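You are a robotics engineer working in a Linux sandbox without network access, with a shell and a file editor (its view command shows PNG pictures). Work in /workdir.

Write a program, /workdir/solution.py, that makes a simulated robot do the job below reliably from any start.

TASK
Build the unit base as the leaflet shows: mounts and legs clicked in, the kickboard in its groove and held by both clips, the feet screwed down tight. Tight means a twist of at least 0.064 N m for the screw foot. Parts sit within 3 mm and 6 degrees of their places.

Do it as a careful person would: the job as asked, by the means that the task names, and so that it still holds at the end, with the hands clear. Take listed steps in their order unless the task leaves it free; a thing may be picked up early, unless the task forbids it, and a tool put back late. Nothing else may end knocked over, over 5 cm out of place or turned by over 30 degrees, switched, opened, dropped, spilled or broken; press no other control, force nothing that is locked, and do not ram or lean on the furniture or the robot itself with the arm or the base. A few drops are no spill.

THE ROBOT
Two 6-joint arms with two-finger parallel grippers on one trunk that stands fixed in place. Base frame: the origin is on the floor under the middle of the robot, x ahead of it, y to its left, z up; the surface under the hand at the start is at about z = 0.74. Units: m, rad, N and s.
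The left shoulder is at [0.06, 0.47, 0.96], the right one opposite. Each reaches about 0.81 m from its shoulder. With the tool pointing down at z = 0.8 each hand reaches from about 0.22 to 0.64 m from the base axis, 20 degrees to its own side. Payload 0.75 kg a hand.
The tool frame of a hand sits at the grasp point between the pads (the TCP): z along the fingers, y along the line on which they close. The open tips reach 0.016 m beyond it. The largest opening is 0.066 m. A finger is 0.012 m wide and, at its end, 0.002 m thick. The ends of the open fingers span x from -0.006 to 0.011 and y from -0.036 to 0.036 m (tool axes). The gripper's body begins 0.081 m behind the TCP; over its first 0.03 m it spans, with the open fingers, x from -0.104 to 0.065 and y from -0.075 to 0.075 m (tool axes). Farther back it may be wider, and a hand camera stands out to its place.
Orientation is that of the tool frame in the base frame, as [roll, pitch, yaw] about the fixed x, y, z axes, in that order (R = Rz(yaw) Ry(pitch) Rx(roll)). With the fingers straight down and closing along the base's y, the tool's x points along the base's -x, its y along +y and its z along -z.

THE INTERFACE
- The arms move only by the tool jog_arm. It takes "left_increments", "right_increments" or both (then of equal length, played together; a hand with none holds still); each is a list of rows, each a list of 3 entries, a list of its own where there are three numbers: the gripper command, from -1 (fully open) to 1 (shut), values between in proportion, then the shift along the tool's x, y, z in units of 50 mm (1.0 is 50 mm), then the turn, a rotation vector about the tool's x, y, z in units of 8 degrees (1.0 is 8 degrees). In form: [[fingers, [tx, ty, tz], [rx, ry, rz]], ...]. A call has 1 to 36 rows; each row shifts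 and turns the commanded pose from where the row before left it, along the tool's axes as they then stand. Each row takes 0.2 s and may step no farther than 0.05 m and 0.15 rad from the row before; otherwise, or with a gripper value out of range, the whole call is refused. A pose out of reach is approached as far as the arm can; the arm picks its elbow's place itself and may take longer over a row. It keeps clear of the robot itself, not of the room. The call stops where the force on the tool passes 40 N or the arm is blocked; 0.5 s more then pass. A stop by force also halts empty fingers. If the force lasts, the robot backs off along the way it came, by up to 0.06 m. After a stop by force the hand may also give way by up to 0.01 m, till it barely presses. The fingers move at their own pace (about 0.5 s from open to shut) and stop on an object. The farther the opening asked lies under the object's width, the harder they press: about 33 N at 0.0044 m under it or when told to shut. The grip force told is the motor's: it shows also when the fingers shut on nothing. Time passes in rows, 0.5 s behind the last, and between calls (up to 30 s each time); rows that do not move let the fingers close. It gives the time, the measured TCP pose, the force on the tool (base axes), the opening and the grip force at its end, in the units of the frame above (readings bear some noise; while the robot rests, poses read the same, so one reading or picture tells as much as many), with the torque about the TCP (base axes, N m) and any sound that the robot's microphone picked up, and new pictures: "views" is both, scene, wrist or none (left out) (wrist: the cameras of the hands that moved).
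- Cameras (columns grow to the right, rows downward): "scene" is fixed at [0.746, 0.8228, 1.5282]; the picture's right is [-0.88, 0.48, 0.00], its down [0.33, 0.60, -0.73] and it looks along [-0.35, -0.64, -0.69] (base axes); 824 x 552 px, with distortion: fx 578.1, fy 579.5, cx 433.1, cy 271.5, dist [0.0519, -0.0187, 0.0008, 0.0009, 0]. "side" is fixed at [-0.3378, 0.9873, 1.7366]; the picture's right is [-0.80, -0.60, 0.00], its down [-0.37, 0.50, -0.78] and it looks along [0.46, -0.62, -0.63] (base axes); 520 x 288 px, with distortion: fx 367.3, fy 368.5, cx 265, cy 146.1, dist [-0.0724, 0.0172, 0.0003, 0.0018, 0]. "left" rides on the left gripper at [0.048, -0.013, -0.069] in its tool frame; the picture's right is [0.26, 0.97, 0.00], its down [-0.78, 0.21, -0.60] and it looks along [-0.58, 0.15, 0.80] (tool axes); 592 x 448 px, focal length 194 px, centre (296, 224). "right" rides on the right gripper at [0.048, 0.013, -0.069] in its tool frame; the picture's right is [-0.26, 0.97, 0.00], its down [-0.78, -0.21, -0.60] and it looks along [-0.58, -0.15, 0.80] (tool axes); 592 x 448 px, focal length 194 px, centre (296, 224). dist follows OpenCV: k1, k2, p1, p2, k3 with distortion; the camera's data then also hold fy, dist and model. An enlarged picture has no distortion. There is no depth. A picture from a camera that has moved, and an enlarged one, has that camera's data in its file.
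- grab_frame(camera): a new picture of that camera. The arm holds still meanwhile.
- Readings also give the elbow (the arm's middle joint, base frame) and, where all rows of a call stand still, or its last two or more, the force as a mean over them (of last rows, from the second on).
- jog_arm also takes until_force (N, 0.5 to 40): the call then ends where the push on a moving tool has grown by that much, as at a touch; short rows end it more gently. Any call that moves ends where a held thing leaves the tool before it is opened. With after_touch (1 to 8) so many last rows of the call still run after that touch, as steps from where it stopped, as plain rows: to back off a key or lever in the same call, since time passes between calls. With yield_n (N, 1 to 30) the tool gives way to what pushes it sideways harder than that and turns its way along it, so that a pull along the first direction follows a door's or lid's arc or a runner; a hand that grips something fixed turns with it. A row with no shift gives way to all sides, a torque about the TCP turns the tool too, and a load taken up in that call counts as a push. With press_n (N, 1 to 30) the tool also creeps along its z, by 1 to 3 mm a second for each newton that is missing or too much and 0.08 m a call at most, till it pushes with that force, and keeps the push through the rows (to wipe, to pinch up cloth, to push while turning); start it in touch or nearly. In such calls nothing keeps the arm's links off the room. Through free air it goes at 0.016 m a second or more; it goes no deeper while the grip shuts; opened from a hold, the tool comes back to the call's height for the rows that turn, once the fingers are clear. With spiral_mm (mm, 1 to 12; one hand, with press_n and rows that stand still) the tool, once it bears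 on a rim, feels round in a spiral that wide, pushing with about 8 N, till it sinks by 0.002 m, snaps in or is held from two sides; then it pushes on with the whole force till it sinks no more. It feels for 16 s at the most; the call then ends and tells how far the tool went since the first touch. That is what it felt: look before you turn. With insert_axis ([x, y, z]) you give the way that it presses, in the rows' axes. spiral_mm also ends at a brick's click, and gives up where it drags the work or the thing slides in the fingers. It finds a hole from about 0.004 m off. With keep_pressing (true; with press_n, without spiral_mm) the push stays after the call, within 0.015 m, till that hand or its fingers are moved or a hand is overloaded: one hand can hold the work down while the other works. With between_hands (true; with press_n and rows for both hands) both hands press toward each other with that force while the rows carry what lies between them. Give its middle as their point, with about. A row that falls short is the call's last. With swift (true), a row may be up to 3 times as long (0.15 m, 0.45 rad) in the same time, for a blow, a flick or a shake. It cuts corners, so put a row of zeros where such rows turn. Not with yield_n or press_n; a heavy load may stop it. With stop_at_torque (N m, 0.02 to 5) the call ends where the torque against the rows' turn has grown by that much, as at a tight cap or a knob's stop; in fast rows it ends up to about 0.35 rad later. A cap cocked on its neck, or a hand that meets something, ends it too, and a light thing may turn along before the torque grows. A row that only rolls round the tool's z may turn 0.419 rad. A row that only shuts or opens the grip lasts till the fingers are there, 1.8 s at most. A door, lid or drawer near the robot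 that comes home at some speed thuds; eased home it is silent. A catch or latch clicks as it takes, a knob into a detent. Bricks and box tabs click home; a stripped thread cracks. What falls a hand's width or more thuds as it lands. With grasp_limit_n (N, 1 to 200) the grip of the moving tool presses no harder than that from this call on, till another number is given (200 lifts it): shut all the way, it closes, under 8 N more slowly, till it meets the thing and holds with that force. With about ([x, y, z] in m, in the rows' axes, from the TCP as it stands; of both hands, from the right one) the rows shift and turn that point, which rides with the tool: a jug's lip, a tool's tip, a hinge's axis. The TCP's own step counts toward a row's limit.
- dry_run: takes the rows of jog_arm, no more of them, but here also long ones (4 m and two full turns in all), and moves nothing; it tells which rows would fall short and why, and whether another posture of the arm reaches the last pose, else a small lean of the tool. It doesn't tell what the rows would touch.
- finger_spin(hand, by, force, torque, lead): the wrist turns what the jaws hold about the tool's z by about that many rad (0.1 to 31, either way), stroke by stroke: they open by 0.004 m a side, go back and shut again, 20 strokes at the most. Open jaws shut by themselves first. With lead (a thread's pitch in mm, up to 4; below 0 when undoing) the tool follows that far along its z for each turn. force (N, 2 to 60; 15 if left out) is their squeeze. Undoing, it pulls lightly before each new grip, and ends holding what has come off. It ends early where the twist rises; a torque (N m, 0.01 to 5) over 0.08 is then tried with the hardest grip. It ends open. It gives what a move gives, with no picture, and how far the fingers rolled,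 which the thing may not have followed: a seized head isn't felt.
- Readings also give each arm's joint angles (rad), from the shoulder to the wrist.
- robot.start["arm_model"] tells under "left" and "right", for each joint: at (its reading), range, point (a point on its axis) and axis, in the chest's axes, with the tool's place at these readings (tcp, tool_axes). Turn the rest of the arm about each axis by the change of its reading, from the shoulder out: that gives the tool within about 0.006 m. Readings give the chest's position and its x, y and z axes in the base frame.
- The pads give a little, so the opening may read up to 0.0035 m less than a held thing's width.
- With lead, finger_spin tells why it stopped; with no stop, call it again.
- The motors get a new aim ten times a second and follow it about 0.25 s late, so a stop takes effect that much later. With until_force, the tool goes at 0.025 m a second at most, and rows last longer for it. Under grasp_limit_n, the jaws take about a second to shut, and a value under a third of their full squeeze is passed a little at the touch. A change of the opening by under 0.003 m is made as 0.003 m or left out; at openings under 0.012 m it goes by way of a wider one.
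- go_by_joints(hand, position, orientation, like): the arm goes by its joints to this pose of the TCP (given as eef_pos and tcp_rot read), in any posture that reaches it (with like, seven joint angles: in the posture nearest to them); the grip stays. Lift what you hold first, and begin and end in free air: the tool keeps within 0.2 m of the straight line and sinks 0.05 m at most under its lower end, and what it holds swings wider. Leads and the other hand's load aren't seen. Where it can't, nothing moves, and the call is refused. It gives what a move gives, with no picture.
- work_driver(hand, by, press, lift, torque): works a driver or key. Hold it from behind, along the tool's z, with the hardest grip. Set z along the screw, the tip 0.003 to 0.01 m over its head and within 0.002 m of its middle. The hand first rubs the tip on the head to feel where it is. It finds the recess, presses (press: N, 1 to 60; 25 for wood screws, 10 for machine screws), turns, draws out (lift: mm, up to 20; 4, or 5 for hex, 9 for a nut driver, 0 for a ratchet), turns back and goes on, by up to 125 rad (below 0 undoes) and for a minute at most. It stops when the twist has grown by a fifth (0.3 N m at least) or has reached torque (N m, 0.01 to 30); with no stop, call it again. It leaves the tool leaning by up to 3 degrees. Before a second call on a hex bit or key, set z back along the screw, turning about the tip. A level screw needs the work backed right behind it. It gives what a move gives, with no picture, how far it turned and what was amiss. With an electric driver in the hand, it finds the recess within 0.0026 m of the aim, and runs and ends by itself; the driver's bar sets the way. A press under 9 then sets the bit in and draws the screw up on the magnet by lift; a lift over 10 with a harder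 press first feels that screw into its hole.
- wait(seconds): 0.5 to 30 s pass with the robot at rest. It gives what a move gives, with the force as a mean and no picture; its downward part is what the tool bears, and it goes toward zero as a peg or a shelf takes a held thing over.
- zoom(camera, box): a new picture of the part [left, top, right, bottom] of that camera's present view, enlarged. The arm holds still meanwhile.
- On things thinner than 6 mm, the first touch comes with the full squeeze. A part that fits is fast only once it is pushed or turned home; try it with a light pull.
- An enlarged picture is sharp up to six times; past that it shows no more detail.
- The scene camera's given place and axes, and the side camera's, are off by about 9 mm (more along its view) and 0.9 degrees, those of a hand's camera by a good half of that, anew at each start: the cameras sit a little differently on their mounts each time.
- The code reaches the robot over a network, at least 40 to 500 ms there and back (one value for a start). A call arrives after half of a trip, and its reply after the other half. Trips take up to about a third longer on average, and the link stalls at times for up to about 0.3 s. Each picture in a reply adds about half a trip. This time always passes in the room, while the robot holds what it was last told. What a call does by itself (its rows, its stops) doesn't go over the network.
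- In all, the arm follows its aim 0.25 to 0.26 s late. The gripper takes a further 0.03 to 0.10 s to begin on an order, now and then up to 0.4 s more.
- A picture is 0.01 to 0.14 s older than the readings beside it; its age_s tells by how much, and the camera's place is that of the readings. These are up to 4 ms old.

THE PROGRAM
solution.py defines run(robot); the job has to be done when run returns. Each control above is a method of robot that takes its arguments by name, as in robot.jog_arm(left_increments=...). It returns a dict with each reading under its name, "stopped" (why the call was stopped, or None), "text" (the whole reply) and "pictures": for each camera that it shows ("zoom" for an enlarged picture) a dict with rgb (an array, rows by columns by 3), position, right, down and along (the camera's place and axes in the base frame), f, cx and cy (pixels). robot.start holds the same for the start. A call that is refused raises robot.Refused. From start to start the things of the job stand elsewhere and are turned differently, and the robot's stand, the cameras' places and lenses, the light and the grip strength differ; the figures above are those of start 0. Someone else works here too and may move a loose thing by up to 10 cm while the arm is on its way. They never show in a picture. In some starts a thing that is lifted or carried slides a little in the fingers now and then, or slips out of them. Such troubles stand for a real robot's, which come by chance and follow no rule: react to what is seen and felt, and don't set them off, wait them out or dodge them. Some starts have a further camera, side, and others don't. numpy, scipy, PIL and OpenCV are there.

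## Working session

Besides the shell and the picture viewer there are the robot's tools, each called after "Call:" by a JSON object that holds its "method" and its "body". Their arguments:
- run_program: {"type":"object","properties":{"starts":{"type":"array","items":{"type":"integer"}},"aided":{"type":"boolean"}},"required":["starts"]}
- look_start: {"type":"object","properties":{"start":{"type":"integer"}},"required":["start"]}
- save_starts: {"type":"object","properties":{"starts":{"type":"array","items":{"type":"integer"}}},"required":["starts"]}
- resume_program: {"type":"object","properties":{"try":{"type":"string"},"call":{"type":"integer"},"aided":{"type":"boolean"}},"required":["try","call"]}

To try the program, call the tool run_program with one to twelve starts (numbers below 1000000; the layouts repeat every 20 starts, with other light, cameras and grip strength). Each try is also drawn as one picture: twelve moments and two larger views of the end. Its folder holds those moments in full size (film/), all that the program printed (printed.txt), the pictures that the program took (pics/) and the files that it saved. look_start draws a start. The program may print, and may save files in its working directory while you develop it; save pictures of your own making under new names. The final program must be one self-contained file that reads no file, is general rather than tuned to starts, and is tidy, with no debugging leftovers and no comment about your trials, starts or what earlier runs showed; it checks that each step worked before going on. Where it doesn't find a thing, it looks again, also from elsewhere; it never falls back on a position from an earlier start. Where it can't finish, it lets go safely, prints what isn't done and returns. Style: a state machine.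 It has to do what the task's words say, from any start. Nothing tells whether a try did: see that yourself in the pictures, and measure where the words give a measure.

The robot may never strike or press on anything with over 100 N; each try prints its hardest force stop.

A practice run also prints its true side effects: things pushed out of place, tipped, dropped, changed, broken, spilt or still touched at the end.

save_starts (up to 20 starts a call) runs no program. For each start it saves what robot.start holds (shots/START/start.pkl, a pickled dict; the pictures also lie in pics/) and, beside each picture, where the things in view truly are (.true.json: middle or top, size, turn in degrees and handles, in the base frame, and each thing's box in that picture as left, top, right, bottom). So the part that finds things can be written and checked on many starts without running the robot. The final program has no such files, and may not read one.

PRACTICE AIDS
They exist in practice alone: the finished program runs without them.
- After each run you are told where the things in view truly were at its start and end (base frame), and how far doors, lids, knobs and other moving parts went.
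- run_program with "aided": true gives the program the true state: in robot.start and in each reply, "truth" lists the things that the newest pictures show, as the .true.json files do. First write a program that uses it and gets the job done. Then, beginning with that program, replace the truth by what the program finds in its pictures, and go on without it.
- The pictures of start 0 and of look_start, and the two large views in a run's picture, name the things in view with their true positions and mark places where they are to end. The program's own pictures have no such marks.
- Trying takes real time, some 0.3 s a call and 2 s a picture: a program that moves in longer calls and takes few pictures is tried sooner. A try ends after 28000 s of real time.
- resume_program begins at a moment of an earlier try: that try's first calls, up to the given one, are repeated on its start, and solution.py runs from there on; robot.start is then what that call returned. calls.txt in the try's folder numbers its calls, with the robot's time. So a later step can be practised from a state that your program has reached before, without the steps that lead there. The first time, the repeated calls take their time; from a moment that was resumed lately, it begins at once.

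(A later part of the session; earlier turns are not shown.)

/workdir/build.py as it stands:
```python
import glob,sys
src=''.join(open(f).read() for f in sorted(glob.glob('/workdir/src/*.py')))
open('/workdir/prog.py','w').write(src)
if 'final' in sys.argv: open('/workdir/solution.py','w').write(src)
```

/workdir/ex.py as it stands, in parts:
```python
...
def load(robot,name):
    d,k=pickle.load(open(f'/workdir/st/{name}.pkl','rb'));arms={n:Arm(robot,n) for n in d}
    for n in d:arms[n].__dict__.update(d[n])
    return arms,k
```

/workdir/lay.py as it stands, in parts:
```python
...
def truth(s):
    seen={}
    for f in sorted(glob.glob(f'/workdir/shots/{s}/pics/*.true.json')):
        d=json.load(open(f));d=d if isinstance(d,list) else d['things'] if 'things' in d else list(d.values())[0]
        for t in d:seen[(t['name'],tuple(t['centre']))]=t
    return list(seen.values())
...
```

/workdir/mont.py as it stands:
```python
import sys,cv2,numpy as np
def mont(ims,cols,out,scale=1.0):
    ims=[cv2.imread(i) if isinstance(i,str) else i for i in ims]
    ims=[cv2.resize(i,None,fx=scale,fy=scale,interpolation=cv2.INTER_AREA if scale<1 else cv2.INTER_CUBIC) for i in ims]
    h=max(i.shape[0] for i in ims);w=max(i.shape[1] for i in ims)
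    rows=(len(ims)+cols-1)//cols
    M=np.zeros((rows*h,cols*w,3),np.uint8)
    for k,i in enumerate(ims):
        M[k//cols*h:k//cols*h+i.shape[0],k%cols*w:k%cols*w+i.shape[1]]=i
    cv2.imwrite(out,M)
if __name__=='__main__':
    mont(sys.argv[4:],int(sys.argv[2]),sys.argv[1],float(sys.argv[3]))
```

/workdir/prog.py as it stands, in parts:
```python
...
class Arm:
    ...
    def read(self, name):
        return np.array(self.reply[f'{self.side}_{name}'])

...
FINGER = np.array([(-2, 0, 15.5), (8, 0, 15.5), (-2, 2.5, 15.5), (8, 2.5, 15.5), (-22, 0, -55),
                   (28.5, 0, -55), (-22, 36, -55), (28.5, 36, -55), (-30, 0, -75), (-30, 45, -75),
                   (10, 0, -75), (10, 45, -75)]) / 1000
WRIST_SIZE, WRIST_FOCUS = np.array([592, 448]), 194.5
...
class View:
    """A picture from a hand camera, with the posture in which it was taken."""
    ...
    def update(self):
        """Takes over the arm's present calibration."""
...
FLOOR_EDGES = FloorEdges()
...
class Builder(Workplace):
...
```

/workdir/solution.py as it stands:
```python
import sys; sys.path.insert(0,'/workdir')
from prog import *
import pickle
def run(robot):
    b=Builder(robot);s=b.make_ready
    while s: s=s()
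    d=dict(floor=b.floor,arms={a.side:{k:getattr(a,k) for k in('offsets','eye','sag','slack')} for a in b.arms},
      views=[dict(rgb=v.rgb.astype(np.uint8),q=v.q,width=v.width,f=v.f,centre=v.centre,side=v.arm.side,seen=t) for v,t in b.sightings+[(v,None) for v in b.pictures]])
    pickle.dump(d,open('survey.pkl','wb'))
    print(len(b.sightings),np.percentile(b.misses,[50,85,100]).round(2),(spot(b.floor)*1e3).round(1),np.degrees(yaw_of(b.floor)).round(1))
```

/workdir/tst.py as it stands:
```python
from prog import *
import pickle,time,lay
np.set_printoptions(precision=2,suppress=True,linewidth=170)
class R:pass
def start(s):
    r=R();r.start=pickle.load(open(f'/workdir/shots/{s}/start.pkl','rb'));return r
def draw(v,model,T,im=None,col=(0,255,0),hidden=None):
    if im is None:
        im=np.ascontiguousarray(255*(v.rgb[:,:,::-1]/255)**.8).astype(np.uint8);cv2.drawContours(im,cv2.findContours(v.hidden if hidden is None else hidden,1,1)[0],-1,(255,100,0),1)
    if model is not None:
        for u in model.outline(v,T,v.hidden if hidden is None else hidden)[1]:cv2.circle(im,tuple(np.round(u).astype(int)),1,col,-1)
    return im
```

```bash
cd /workdir; cat >> tst.py <<'E'
def survey(run):
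    import glob
    p=glob.glob(f'/workdir/runs/{run:03d}_*')[0];s=int(p.split('start')[-1]);d=pickle.load(open(p+'/survey.pkl','rb'))
    b=Builder(start(s%20));b.floor=d['floor'];arms={a.side:a for a in b.arms}
    for n,a in arms.items():a.__dict__.update(d['arms'][n])
    vs=[]
    for e in d['views']:
        v=View.__new__(View);v.__dict__.update(e);v.rgb=e['rgb'].astype(np.float32);v.arm=arms[e['side']];v.size=np.array(v.rgb.shape[1::-1]);v.update();vs.append(v)
    return b,vs,s
E
python3 - <<'E'
from tst import *
import mont
b,vs,s=survey(21)
mont.mont([draw(v,FLOOR_EDGES,b.floor) for v in vs[26:]],5,'v/a.jpg',.55)
E
```

```text
(no output)
```

View /workdir/v/a.jpg

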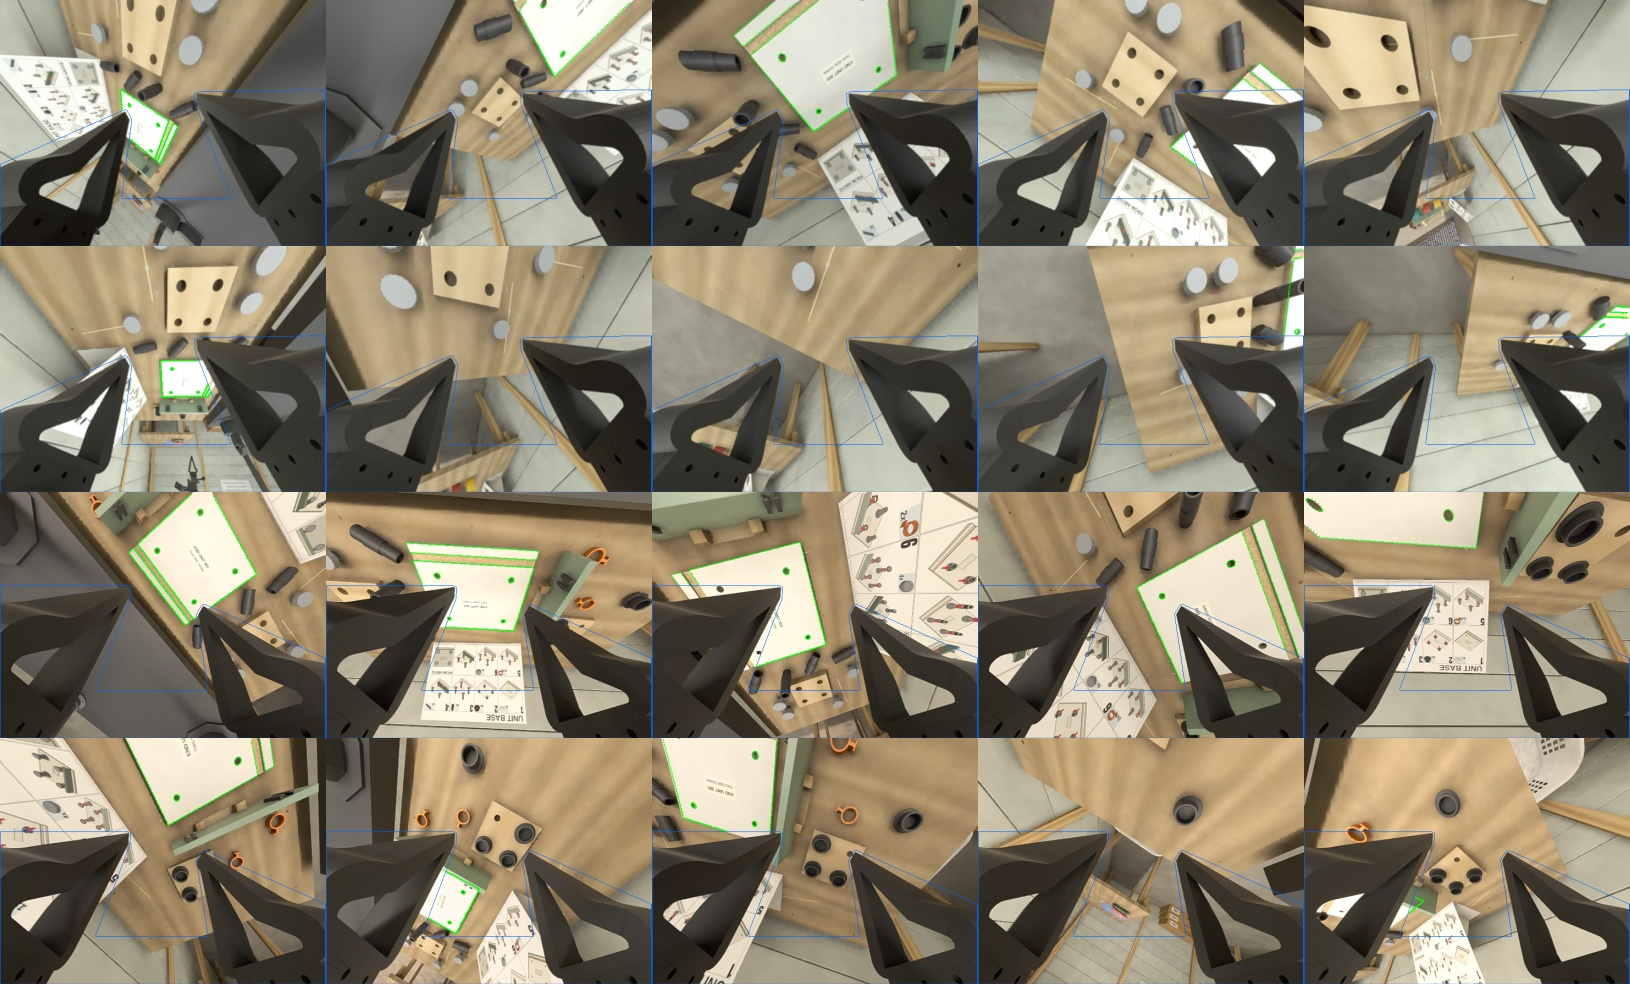

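```bash
cd /workdir; python3 - <<'E'
s=open('src/e_view.py').read()
s=s.replace("""(28.5, 36, -55), (-30, 0, -75), (-30, 45, -75),
                   (10, 0, -75), (10, 45, -75)]) / 1000""","""(28.5, 36, -55), (-30, 2, -72),
                   (-30, 50, -72)]) / 1000""")
open('src/e_view.py','w').write(s)
E
python3 build.py
```

```text
(no output)
```

Call:
{"method": "run_program", "body": {"starts": [101,102,106,109,110,111,112,113,114,118,119]}}

```text
start 101: the program ran to its end; ended at 328 s after 167 calls; force stops 0; side effects: none; picture: runs/022_start101/film.png
truly, at the start (base frame, m): unit floor middle [0.385, 0.063, 0.749], turned -91.0 degrees; kickboard middle [0.453, 0.26, 0.789], turned 178.0 degrees; kickboard clip middle [0.3, 0.536, 0.748], turned -142.0 degrees; kickboard clip middle [0.323, 0.341, 0.748], turned -69.0 degrees; leg mount middle [0.382, 0.565, 0.757], turned -101.0 degrees; unit leg middle [0.23, -0.166, 0.758], turned -132.0 degrees; screw foot middle [0.608, -0.077, 0.758], turned 27.0 degrees; leg mount middle [0.417, 0.374, 0.764], turned -90.0 degrees; unit leg middle [0.335, -0.148, 0.758], turned -44.0 degrees; screw foot middle [0.635, -0.211, 0.758], turned -168.0 degrees; leg mount middle [0.504, 0.567, 0.757], turned -22.0 degrees; unit leg middle [0.436, -0.136, 0.782], turned -87.0 degrees; screw foot middle [0.293, -0.313, 0.758], turned -65.0 degrees; leg mount middle [0.503, 0.374, 0.764], turned -90.0 degrees; unit leg middle [0.5, -0.154, 0.782], turned -88.0 degrees; screw foot middle [0.488, -0.432, 0.758], turned -129.0 degrees
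truly, at the end (base frame, m): unit floor middle [0.385, 0.063, 0.749], turned -91.0 degrees; kickboard middle [0.453, 0.26, 0.789], turned 178.0 degrees; kickboard clip middle [0.3, 0.536, 0.748], turned -142.0 degrees; kickboard clip middle [0.323, 0.341, 0.748], turned -69.0 degrees; leg mount middle [0.382, 0.565, 0.757], turned -101.0 degrees; unit leg middle [0.23, -0.166, 0.758], turned -132.0 degrees; screw foot middle [0.608, -0.077, 0.758], turned 27.0 degrees; leg mount middle [0.417, 0.374, 0.764], turned -90.0 degrees; unit leg middle [0.335, -0.148, 0.758], turned -44.0 degrees; screw foot middle [0.635, -0.211, 0.758], turned -168.0 degrees; leg mount middle [0.504, 0.567, 0.757], turned -22.0 degrees; unit leg middle [0.436, -0.136, 0.782], turned -87.0 degrees; screw foot middle [0.293, -0.313, 0.758], turned -65.0 degrees; leg mount middle [0.503, 0.374, 0.764], turned -90.0 degrees; unit leg middle [0.5, -0.154, 0.782], turned -88.0 degrees; screw foot middle [0.488, -0.432, 0.758], turned -129.0 degrees
25 [ 0.87  1.11 12.06] [391.4  62.3 756.1] -91.4

start 102: the program ran to its end; ended at 317 s after 164 calls; force stops 0; side effects: none; picture: runs/022_start102/film.png
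truly, at the start (base frame, m): unit floor middle [0.51, -0.053, 0.749], turned -87.0 degrees; kickboard middle [0.411, 0.158, 0.789], turned 175.0 degrees; kickboard clip middle [0.354, 0.409, 0.748], turned -166.0 degrees; kickboard clip middle [0.374, 0.302, 0.748], turned 162.0 degrees; leg mount middle [0.455, 0.343, 0.764], turned -92.0 degrees; unit leg middle [0.317, -0.246, 0.782], turned -95.0 degrees; screw foot middle [0.283, -0.484, 0.758], turned 23.0 degrees; leg mount middle [0.453, 0.257, 0.764], turned -92.0 degrees; unit leg middle [0.317, -0.167, 0.782], turned -87.0 degrees; screw foot middle [0.467, -0.557, 0.758], turned -163.0 degrees; leg mount middle [0.593, 0.461, 0.757], turned -143.0 degrees; unit leg middle [0.443, -0.276, 0.758], turned 151.0 degrees; screw foot middle [0.304, -0.336, 0.758], turned 10.0 degrees; leg mount middle [0.62, 0.159, 0.757], turned -110.0 degrees; unit leg middle [0.641, -0.298, 0.758], turned 103.0 degrees; screw foot middle [0.561, -0.325, 0.759], turned 142.0 degrees
truly, at the end (base frame, m): unit floor middle [0.51, -0.053, 0.749], turned -87.0 degrees; kickboard middle [0.411, 0.158, 0.789], turned 175.0 degrees; kickboard clip middle [0.354, 0.409, 0.748], turned -166.0 degrees; kickboard clip middle [0.374, 0.302, 0.748], turned 162.0 degrees; leg mount middle [0.455, 0.343, 0.764], turned -92.0 degrees; unit leg middle [0.317, -0.246, 0.782], turned -95.0 degrees; screw foot middle [0.283, -0.484, 0.758], turned 23.0 degrees; leg mount middle [0.453, 0.257, 0.764], turned -92.0 degrees; unit leg middle [0.317, -0.167, 0.782], turned -87.0 degrees; screw foot middle [0.467, -0.557, 0.758], turned -163.0 degrees; leg mount middle [0.593, 0.461, 0.757], turned -143.0 degrees; unit leg middle [0.443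, -0.276, 0.758], turned 151.0 degrees; screw foot middle [0.304, -0.336, 0.758], turned 10.0 degrees; leg mount middle [0.62, 0.159, 0.757], turned -110.0 degrees; unit leg middle [0.641, -0.298, 0.758], turned 103.0 degrees; screw foot middle [0.561, -0.325, 0.759], turned 142.0 degrees
26 [1.26 2.1  9.6 ] [511.4 -52.3 758.5] -86.7

start 106: the program ran to its end; ended at 330 s after 164 calls; force stops 0; side effects: none; picture: runs/022_start106/film.png
truly, at the start (base frame, m): unit floor middle [0.4, 0.016, 0.749], turned -91.0 degrees; kickboard middle [0.413, 0.223, 0.789], turned 177.0 degrees; kickboard clip middle [0.301, 0.475, 0.748], turned -61.0 degrees; kickboard clip middle [0.294, 0.34, 0.748], turned 1.0 degrees; leg mount middle [0.392, 0.413, 0.764], turned -89.0 degrees; unit leg middle [0.212, -0.17, 0.782], turned -98.0 degrees; screw foot middle [0.238, -0.337, 0.758], turned -152.0 degrees; leg mount middle [0.392, 0.327, 0.764], turned -89.0 degrees; unit leg middle [0.345, -0.199, 0.758], turned 11.0 degrees; screw foot middle [0.383, -0.53, 0.758], turned -52.0 degrees; leg mount middle [0.482, 0.548, 0.757], turned -60.0 degrees; unit leg middle [0.488, -0.211, 0.758], turned 167.0 degrees; screw foot middle [0.46, -0.312, 0.762], turned -91.0 degrees; leg mount middle [0.59, 0.314, 0.757], turned 62.0 degrees; unit leg middle [0.586, -0.145, 0.758], turned -96.0 degrees; screw foot middle [0.628, -0.409, 0.758], turned 35.0 degrees
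truly, at the end (base frame, m): unit floor middle [0.4, 0.016, 0.749], turned -91.0 degrees; kickboard middle [0.413, 0.223, 0.789], turned 177.0 degrees; kickboard clip middle [0.301, 0.475, 0.748], turned -61.0 degrees; kickboard clip middle [0.294, 0.34, 0.748], turned 1.0 degrees; leg mount middle [0.392, 0.413, 0.764], turned -89.0 degrees; unit leg middle [0.212, -0.17, 0.782], turned -98.0 degrees; screw foot middle [0.238, -0.337, 0.758], turned -152.0 degrees; leg mount middle [0.392, 0.327, 0.764], turned -89.0 degrees; unit leg middle [0.345, -0.199, 0.758], turned 11.0 degrees; screw foot middle [0.383, -0.53, 0.758], turned -52.0 degrees; leg mount middle [0.482, 0.548, 0.757], turned -60.0 degrees; unit leg middle [0.488, -0.211, 0.758], turned 167.0 degrees; screw foot middle [0.46, -0.312, 0.762], turned -91.0 degrees; leg mount middle [0.59, 0.314, 0.757], turned 62.0 degrees; unit leg middle [0.586, -0.145, 0.758], turned -96.0 degrees; screw foot middle [0.628, -0.409, 0.758], turned 35.0 degrees
26 [ 0.81  1.23 13.72] [399.5  15.9 758. ] -90.9

start 109: the program ran to its end; ended at 355 s after 165 calls; force stops 0; side effects: none; picture: runs/022_start109/film.png
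truly, at the start (base frame, m): unit floor middle [0.481, 0.057, 0.749], turned -89.0 degrees; kickboard middle [0.526, 0.276, 0.789], turned -172.0 degrees; kickboard clip middle [0.324, 0.511, 0.748], turned -80.0 degrees; kickboard clip middle [0.368, 0.376, 0.748], turned -100.0 degrees; leg mount middle [0.488, 0.575, 0.757], turned 84.0 degrees; unit leg middle [0.349, -0.159, 0.758], turned 67.0 degrees; screw foot middle [0.347, -0.252, 0.758], turned 43.0 degrees; leg mount middle [0.507, 0.367, 0.764], turned -90.0 degrees; unit leg middle [0.477, -0.155, 0.758], turned 1.0 degrees; screw foot middle [0.69, -0.381, 0.758], turned -95.0 degrees; leg mount middle [0.708, 0.451, 0.757], turned 155.0 degrees; unit leg middle [0.534, -0.141, 0.758], turned 50.0 degrees; screw foot middle [0.511, -0.45, 0.758], turned 162.0 degrees; leg mount middle [0.593, 0.367, 0.764], turned -90.0 degrees; unit leg middle [0.632, -0.169, 0.782], turned -57.0 degrees; screw foot middle [0.647, -0.25, 0.758], turned -159.0 degrees
truly, at the end (base frame, m): unit floor middle [0.481, 0.057, 0.749], turned -89.0 degrees; kickboard middle [0.526, 0.276, 0.789], turned -172.0 degrees; kickboard clip middle [0.324, 0.511, 0.748], turned -80.0 degrees; kickboard clip middle [0.368, 0.376, 0.748], turned -100.0 degrees; leg mount middle [0.488, 0.575, 0.757], turned 84.0 degrees; unit leg middle [0.349, -0.159, 0.758], turned 67.0 degrees; screw foot middle [0.347, -0.252, 0.758], turned 43.0 degrees; leg mount middle [0.507, 0.367, 0.764], turned -90.0 degrees; unit leg middle [0.477, -0.155, 0.758], turned 1.0 degrees; screw foot middle [0.69, -0.381, 0.758], turned -95.0 degrees; leg mount middle [0.708, 0.451, 0.757], turned 155.0 degrees; unit leg middle [0.534, -0.141,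 0.758], turned 50.0 degrees; screw foot middle [0.511, -0.45, 0.758], turned 162.0 degrees; leg mount middle [0.593, 0.367, 0.764], turned -90.0 degrees; unit leg middle [0.632, -0.169, 0.782], turned -57.0 degrees; screw foot middle [0.647, -0.25, 0.758], turned -159.0 degrees
26 [0.98 1.43 1.93] [481.6  57.9 758.5] -88.7

start 110: the program ran to its end; ended at 381 s after 167 calls; force stops 0; side effects: none; picture: runs/022_start110/film.png
truly, at the start (base frame, m): unit floor middle [0.5, 0.101, 0.749], turned 81.0 degrees; kickboard middle [0.517, 0.324, 0.789], turned 178.0 degrees; kickboard clip middle [0.395, 0.563, 0.748], turned 21.0 degrees; kickboard clip middle [0.345, 0.417, 0.748], turned 13.0 degrees; leg mount middle [0.499, 0.498, 0.764], turned -79.0 degrees; unit leg middle [0.349, -0.128, 0.758], turned -28.0 degrees; screw foot middle [0.345, -0.331, 0.758], turned -150.0 degrees; leg mount middle [0.515, 0.414, 0.764], turned -79.0 degrees; unit leg middle [0.468, -0.113, 0.782], turned -92.0 degrees; screw foot middle [0.663, -0.329, 0.758], turned 133.0 degrees; leg mount middle [0.712, 0.52, 0.757], turned 123.0 degrees; unit leg middle [0.558, -0.128, 0.758], turned -8.0 degrees; screw foot middle [0.579, -0.377, 0.758], turned 15.0 degrees; leg mount middle [0.6, 0.43, 0.764], turned -79.0 degrees; unit leg middle [0.705, -0.186, 0.758], turned -164.0 degrees; screw foot middle [0.387, -0.247, 0.758], turned 142.0 degrees
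truly, at the end (base frame, m): unit floor middle [0.5, 0.101, 0.749], turned 81.0 degrees; kickboard middle [0.517, 0.324, 0.789], turned 178.0 degrees; kickboard clip middle [0.395, 0.563, 0.748], turned 21.0 degrees; kickboard clip middle [0.345, 0.417, 0.748], turned 13.0 degrees; leg mount middle [0.499, 0.498, 0.764], turned -79.0 degrees; unit leg middle [0.349, -0.128, 0.758], turned -28.0 degrees; screw foot middle [0.345, -0.331, 0.758], turned -150.0 degrees; leg mount middle [0.515, 0.414, 0.764], turned -79.0 degrees; unit leg middle [0.468, -0.113, 0.782], turned -92.0 degrees; screw foot middle [0.663, -0.329, 0.758], turned 133.0 degrees; leg mount middle [0.712, 0.52, 0.757], turned 123.0 degrees; unit leg middle [0.558, -0.128, 0.758], turned -8.0 degrees; screw foot middle [0.579, -0.377, 0.758], turned 15.0 degrees; leg mount middle [0.6, 0.43, 0.764], turned -79.0 degrees; unit leg middle [0.705, -0.186, 0.758], turned -164.0 degrees; screw foot middle [0.387, -0.247, 0.758], turned 142.0 degrees
25 [1.08 1.32 2.24] [496.  103.2 757.9] 81.7

start 111: the program ran to its end; ended at 323 s after 164 calls; force stops 0; side effects: none; picture: runs/022_start111/film.png
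truly, at the start (base frame, m): unit floor middle [0.458, 0.11, 0.749], turned -87.0 degrees; kickboard middle [0.504, 0.325, 0.789], turned -179.0 degrees; kickboard clip middle [0.419, 0.496, 0.748], turned 66.0 degrees; kickboard clip middle [0.322, 0.428, 0.748], turned -154.0 degrees; leg mount middle [0.568, 0.501, 0.764], turned -93.0 degrees; unit leg middle [0.382, -0.143, 0.758], turned 5.0 degrees; screw foot middle [0.401, -0.347, 0.758], turned 51.0 degrees; leg mount middle [0.563, 0.415, 0.764], turned -93.0 degrees; unit leg middle [0.48, -0.108, 0.758], turned 75.0 degrees; screw foot middle [0.64, -0.11, 0.758], turned -73.0 degrees; leg mount middle [0.743, 0.544, 0.757], turned 81.0 degrees; unit leg middle [0.551, -0.104, 0.758], turned -118.0 degrees; screw foot middle [0.505, -0.385, 0.758], turned 1.0 degrees; leg mount middle [0.649, 0.411, 0.764], turned -93.0 degrees; unit leg middle [0.75, -0.213, 0.758], turned -83.0 degrees; screw foot middle [0.675, -0.247, 0.758], turned -92.0 degrees
truly, at the end (base frame, m): unit floor middle [0.458, 0.11, 0.749], turned -87.0 degrees; kickboard middle [0.504, 0.325, 0.789], turned -179.0 degrees; kickboard clip middle [0.419, 0.496, 0.748], turned 66.0 degrees; kickboard clip middle [0.322, 0.428, 0.748], turned -154.0 degrees; leg mount middle [0.568, 0.501, 0.764], turned -93.0 degrees; unit leg middle [0.382, -0.143, 0.758], turned 5.0 degrees; screw foot middle [0.401, -0.347, 0.758], turned 51.0 degrees; leg mount middle [0.563, 0.415, 0.764], turned -93.0 degrees; unit leg middle [0.48, -0.108, 0.758], turned 75.0 degrees; screw foot middle [0.64, -0.11, 0.758], turned -73.0 degrees; leg mount middle [0.743, 0.544, 0.757], turned 81.0 degrees; unit leg middle [0.551, -0.104, 0.758],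 turned -118.0 degrees; screw foot middle [0.505, -0.385, 0.758], turned 1.0 degrees; leg mount middle [0.649, 0.411, 0.764], turned -93.0 degrees; unit leg middle [0.75, -0.213, 0.758], turned -83.0 degrees; screw foot middle [0.675, -0.247, 0.758], turned -92.0 degrees
25 [0.45 0.62 0.85] [460.9 104.2 757.6] -87.9

start 112: the program ran to its end; ended at 362 s after 166 calls; force stops 0; side effects: none; picture: runs/022_start112/film.png
truly, at the start (base frame, m): unit floor middle [0.424, 0.122, 0.749], turned -89.0 degrees; kickboard middle [0.425, 0.327, 0.789], turned -177.0 degrees; kickboard clip middle [0.298, 0.514, 0.748], turned -8.0 degrees; kickboard clip middle [0.326, 0.418, 0.748], turned -63.0 degrees; leg mount middle [0.46, 0.531, 0.764], turned -88.0 degrees; unit leg middle [0.282, -0.086, 0.758], turned -166.0 degrees; screw foot middle [0.581, -0.305, 0.758], turned -26.0 degrees; leg mount middle [0.463, 0.445, 0.764], turned -88.0 degrees; unit leg middle [0.331, -0.133, 0.758], turned 3.0 degrees; screw foot middle [0.607, -0.21, 0.758], turned -107.0 degrees; leg mount middle [0.68, 0.35, 0.757], turned -63.0 degrees; unit leg middle [0.499, -0.094, 0.758], turned -126.0 degrees; screw foot middle [0.283, -0.286, 0.758], turned 67.0 degrees; leg mount middle [0.549, 0.448, 0.764], turned -88.0 degrees; unit leg middle [0.591, -0.133, 0.758], turned 86.0 degrees; screw foot middle [0.368, -0.411, 0.758], turned -91.0 degrees
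truly, at the end (base frame, m): unit floor middle [0.424, 0.122, 0.749], turned -89.0 degrees; kickboard middle [0.425, 0.327, 0.789], turned -177.0 degrees; kickboard clip middle [0.298, 0.514, 0.748], turned -8.0 degrees; kickboard clip middle [0.326, 0.418, 0.748], turned -63.0 degrees; leg mount middle [0.46, 0.531, 0.764], turned -88.0 degrees; unit leg middle [0.282, -0.086, 0.758], turned -166.0 degrees; screw foot middle [0.581, -0.305, 0.758], turned -26.0 degrees; leg mount middle [0.463, 0.445, 0.764], turned -88.0 degrees; unit leg middle [0.331, -0.133, 0.758], turned 3.0 degrees; screw foot middle [0.607, -0.21, 0.758], turned -107.0 degrees; leg mount middle [0.68, 0.35, 0.757], turned -63.0 degrees; unit leg middle [0.499, -0.094, 0.758], turned -126.0 degrees; screw foot middle [0.283, -0.286, 0.758], turned 67.0 degrees; leg mount middle [0.549, 0.448, 0.764], turned -88.0 degrees; unit leg middle [0.591, -0.133, 0.758], turned 86.0 degrees; screw foot middle [0.368, -0.411, 0.758], turned -91.0 degrees
26 [ 1.38  2.03 15.75] [421.3 125.1 755.8] -88.1

start 113: the program ran to its end; ended at 309 s after 164 calls; force stops 0; side effects: none; picture: runs/022_start113/film.png
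truly, at the start (base frame, m): unit floor middle [0.432, 0.016, 0.749], turned 177.0 degrees; kickboard middle [0.467, 0.211, 0.789], turned 175.0 degrees; kickboard clip middle [0.267, 0.327, 0.748], turned -68.0 degrees; kickboard clip middle [0.307, 0.405, 0.748], turned -71.0 degrees; leg mount middle [0.483, 0.399, 0.764], turned -88.0 degrees; unit leg middle [0.265, -0.217, 0.782], turned -116.0 degrees; screw foot middle [0.665, -0.393, 0.758], turned 11.0 degrees; leg mount middle [0.485, 0.313, 0.764], turned -88.0 degrees; unit leg middle [0.381, -0.221, 0.758], turned -5.0 degrees; screw foot middle [0.291, -0.414, 0.758], turned -141.0 degrees; leg mount middle [0.444, 0.509, 0.757], turned -3.0 degrees; unit leg middle [0.492, -0.224, 0.758], turned -129.0 degrees; screw foot middle [0.619, -0.307, 0.758], turned -59.0 degrees; leg mount middle [0.571, 0.315, 0.764], turned -88.0 degrees; unit leg middle [0.552, -0.228, 0.782], turned -84.0 degrees; screw foot middle [0.272, -0.327, 0.758], turned 137.0 degrees
truly, at the end (base frame, m): unit floor middle [0.432, 0.016, 0.749], turned 177.0 degrees; kickboard middle [0.467, 0.211, 0.789], turned 175.0 degrees; kickboard clip middle [0.267, 0.327, 0.748], turned -68.0 degrees; kickboard clip middle [0.307, 0.405, 0.748], turned -71.0 degrees; leg mount middle [0.483, 0.399, 0.764], turned -88.0 degrees; unit leg middle [0.265, -0.217, 0.782], turned -116.0 degrees; screw foot middle [0.665, -0.393, 0.758], turned 11.0 degrees; leg mount middle [0.485, 0.313, 0.764], turned -88.0 degrees; unit leg middle [0.381, -0.221, 0.758], turned -5.0 degrees; screw foot middle [0.291, -0.414, 0.758], turned -141.0 degrees; leg mount middle [0.444, 0.509, 0.757], turned -3.0 degrees; unit leg middle [0.492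, -0.224, 0.758], turned -129.0 degrees; screw foot middle [0.619, -0.307, 0.758], turned -59.0 degrees; leg mount middle [0.571, 0.315, 0.764], turned -88.0 degrees; unit leg middle [0.552, -0.228, 0.782], turned -84.0 degrees; screw foot middle [0.272, -0.327, 0.758], turned 137.0 degrees
25 [0.81 1.18 4.29] [433.1  14.7 758.1] 176.6

start 114: the program ran to its end; ended at 336 s after 164 calls; force stops 0; side effects: none; picture: runs/022_start114/film.png
truly, at the start (base frame, m): unit floor middle [0.482, 0.107, 0.749], turned -86.0 degrees; kickboard middle [0.411, 0.316, 0.789], turned -177.0 degrees; kickboard clip middle [0.329, 0.566, 0.748], turned -32.0 degrees; kickboard clip middle [0.323, 0.451, 0.748], turned -21.0 degrees; leg mount middle [0.438, 0.494, 0.764], turned -85.0 degrees; unit leg middle [0.301, -0.05, 0.758], turned 82.0 degrees; screw foot middle [0.508, -0.338, 0.759], turned 27.0 degrees; leg mount middle [0.445, 0.408, 0.764], turned -85.0 degrees; unit leg middle [0.376, -0.092, 0.758], turned -138.0 degrees; screw foot middle [0.294, -0.285, 0.758], turned 91.0 degrees; leg mount middle [0.705, 0.569, 0.757], turned -75.0 degrees; unit leg middle [0.464, -0.115, 0.782], turned -116.0 degrees; screw foot middle [0.345, -0.208, 0.758], turned 64.0 degrees; leg mount middle [0.708, 0.373, 0.757], turned -36.0 degrees; unit leg middle [0.62, -0.21, 0.758], turned -130.0 degrees; screw foot middle [0.542, -0.125, 0.758], turned -41.0 degrees
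truly, at the end (base frame, m): unit floor middle [0.482, 0.107, 0.749], turned -86.0 degrees; kickboard middle [0.411, 0.316, 0.789], turned -177.0 degrees; kickboard clip middle [0.329, 0.566, 0.748], turned -32.0 degrees; kickboard clip middle [0.323, 0.451, 0.748], turned -21.0 degrees; leg mount middle [0.438, 0.494, 0.764], turned -85.0 degrees; unit leg middle [0.301, -0.05, 0.758], turned 82.0 degrees; screw foot middle [0.508, -0.338, 0.759], turned 27.0 degrees; leg mount middle [0.445, 0.408, 0.764], turned -85.0 degrees; unit leg middle [0.376, -0.092, 0.758], turned -138.0 degrees; screw foot middle [0.294, -0.285, 0.758], turned 91.0 degrees; leg mount middle [0.705, 0.569, 0.757], turned -75.0 degrees; unit leg middle [0.464, -0.115, 0.782], turned -116.0 degrees; screw foot middle [0.345, -0.208, 0.758], turned 64.0 degrees; leg mount middle [0.708, 0.373, 0.757], turned -36.0 degrees; unit leg middle [0.62, -0.21, 0.758], turned -130.0 degrees; screw foot middle [0.542, -0.125, 0.758], turned -41.0 degrees
25 [0.7  0.96 1.41] [481.2 109.1 757.7] -85.7

start 118: the program ran to its end; ended at 368 s after 164 calls; force stops 0; side effects: none; picture: runs/022_start118/film.png
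truly, at the start (base frame, m): unit floor middle [0.492, -0.046, 0.749], turned -86.0 degrees; kickboard middle [0.465, 0.171, 0.789], turned 173.0 degrees; kickboard clip middle [0.285, 0.434, 0.748], turned -108.0 degrees; kickboard clip middle [0.364, 0.282, 0.748], turned -129.0 degrees; leg mount middle [0.459, 0.357, 0.764], turned -96.0 degrees; unit leg middle [0.314, -0.309, 0.758], turned 120.0 degrees; screw foot middle [0.339, -0.483, 0.758], turned 14.0 degrees; leg mount middle [0.45, 0.271, 0.764], turned -96.0 degrees; unit leg middle [0.286, -0.138, 0.782], turned -67.0 degrees; screw foot middle [0.65, -0.374, 0.758], turned -162.0 degrees; leg mount middle [0.519, 0.472, 0.757], turned 47.0 degrees; unit leg middle [0.442, -0.275, 0.782], turned -75.0 degrees; screw foot middle [0.515, -0.351, 0.762], turned -90.0 degrees; leg mount middle [0.718, 0.303, 0.757], turned -121.0 degrees; unit leg middle [0.615, -0.26, 0.758], turned -169.0 degrees; screw foot middle [0.456, -0.53, 0.758], turned -162.0 degrees
truly, at the end (base frame, m): unit floor middle [0.492, -0.046, 0.749], turned -86.0 degrees; kickboard middle [0.465, 0.171, 0.789], turned 173.0 degrees; kickboard clip middle [0.285, 0.434, 0.748], turned -108.0 degrees; kickboard clip middle [0.364, 0.282, 0.748], turned -129.0 degrees; leg mount middle [0.459, 0.357, 0.764], turned -96.0 degrees; unit leg middle [0.314, -0.309, 0.758], turned 120.0 degrees; screw foot middle [0.339, -0.483, 0.758], turned 14.0 degrees; leg mount middle [0.45, 0.271, 0.764], turned -96.0 degrees; unit leg middle [0.286, -0.138, 0.782], turned -67.0 degrees; screw foot middle [0.65, -0.374, 0.758], turned -162.0 degrees; leg mount middle [0.519, 0.472, 0.757], turned 47.0 degrees; unit leg middle [0.442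, -0.275, 0.782], turned -75.0 degrees; screw foot middle [0.515, -0.351, 0.762], turned -90.0 degrees; leg mount middle [0.718, 0.303, 0.757], turned -121.0 degrees; unit leg middle [0.615, -0.26, 0.758], turned -169.0 degrees; screw foot middle [0.456, -0.53, 0.758], turned -162.0 degrees
26 [1.4  1.66 2.01] [483.7 -49.6 756.1] -86.3

start 119: the program ran to its end; ended at 342 s after 164 calls; force stops 0; side effects: none; picture: runs/022_start119/film.png
truly, at the start (base frame, m): unit floor middle [0.477, 0.108, 0.749], turned -96.0 degrees; kickboard middle [0.42, 0.319, 0.789], turned 179.0 degrees; kickboard clip middle [0.404, 0.607, 0.748], turned 147.0 degrees; kickboard clip middle [0.28, 0.439, 0.748], turned -86.0 degrees; leg mount middle [0.623, 0.602, 0.757], turned 87.0 degrees; unit leg middle [0.311, -0.126, 0.758], turned -73.0 degrees; screw foot middle [0.502, -0.421, 0.758], turned -160.0 degrees; leg mount middle [0.458, 0.418, 0.764], turned -98.0 degrees; unit leg middle [0.38, -0.129, 0.782], turned -114.0 degrees; screw foot middle [0.562, -0.329, 0.758], turned -84.0 degrees; leg mount middle [0.555, 0.492, 0.764], turned -98.0 degrees; unit leg middle [0.454, -0.139, 0.782], turned -93.0 degrees; screw foot middle [0.502, -0.218, 0.762], turned -89.0 degrees; leg mount middle [0.543, 0.407, 0.764], turned -98.0 degrees; unit leg middle [0.605, -0.177, 0.758], turned 6.0 degrees; screw foot middle [0.317, -0.217, 0.758], turned 81.0 degrees
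truly, at the end (base frame, m): unit floor middle [0.477, 0.108, 0.749], turned -96.0 degrees; kickboard middle [0.42, 0.319, 0.789], turned 179.0 degrees; kickboard clip middle [0.404, 0.607, 0.748], turned 147.0 degrees; kickboard clip middle [0.28, 0.439, 0.748], turned -86.0 degrees; leg mount middle [0.623, 0.602, 0.757], turned 87.0 degrees; unit leg middle [0.311, -0.126, 0.758], turned -73.0 degrees; screw foot middle [0.502, -0.421, 0.758], turned -160.0 degrees; leg mount middle [0.458, 0.418, 0.764], turned -98.0 degrees; unit leg middle [0.38, -0.129, 0.782], turned -114.0 degrees; screw foot middle [0.562, -0.329, 0.758], turned -84.0 degrees; leg mount middle [0.555, 0.492, 0.764], turned -98.0 degrees; unit leg middle [0.454, -0.139, 0.782], turned -93.0 degrees; screw foot middle [0.502, -0.218, 0.762], turned -89.0 degrees; leg mount middle [0.543, 0.407, 0.764], turned -98.0 degrees; unit leg middle [0.605, -0.177, 0.758], turned 6.0 degrees; screw foot middle [0.317, -0.217, 0.758], turned 81.0 degrees
26 [1.14 1.62 2.17] [475.8 109.5 758.2] -96.1
```

```bash
cd /workdir; ls; ls runs | tail -30; wc -l src/*.py
```

```text
__pycache__
build.py
ex.py
ex2.py
kin.py
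lay.py
mont.py
old
pics
plot.py
prog.py
runs
shots
sil.py
solution.py
src
st
start0
tst.py
v
vis.py
005_start0
005_start6
005_start8
006_start0
007_start0
008_start0
009_start0
010_start0
011_start0
012_start0
013_start0
014_start0
015_start0
016_start0
017_start0
018_start0
019_start0
020_start0
021_start0
022_start101
022_start102
022_start106
022_start109
022_start110
022_start111
022_start112
022_start113
022_start114
022_start118
022_start119
  100 src/a_head.py
   90 src/b_parts.py
  222 src/c_arm.py
  116 src/d_space.py
  297 src/e_view.py
  102 src/h_robot.py
   53 src/k_builder.py
  980 total
```

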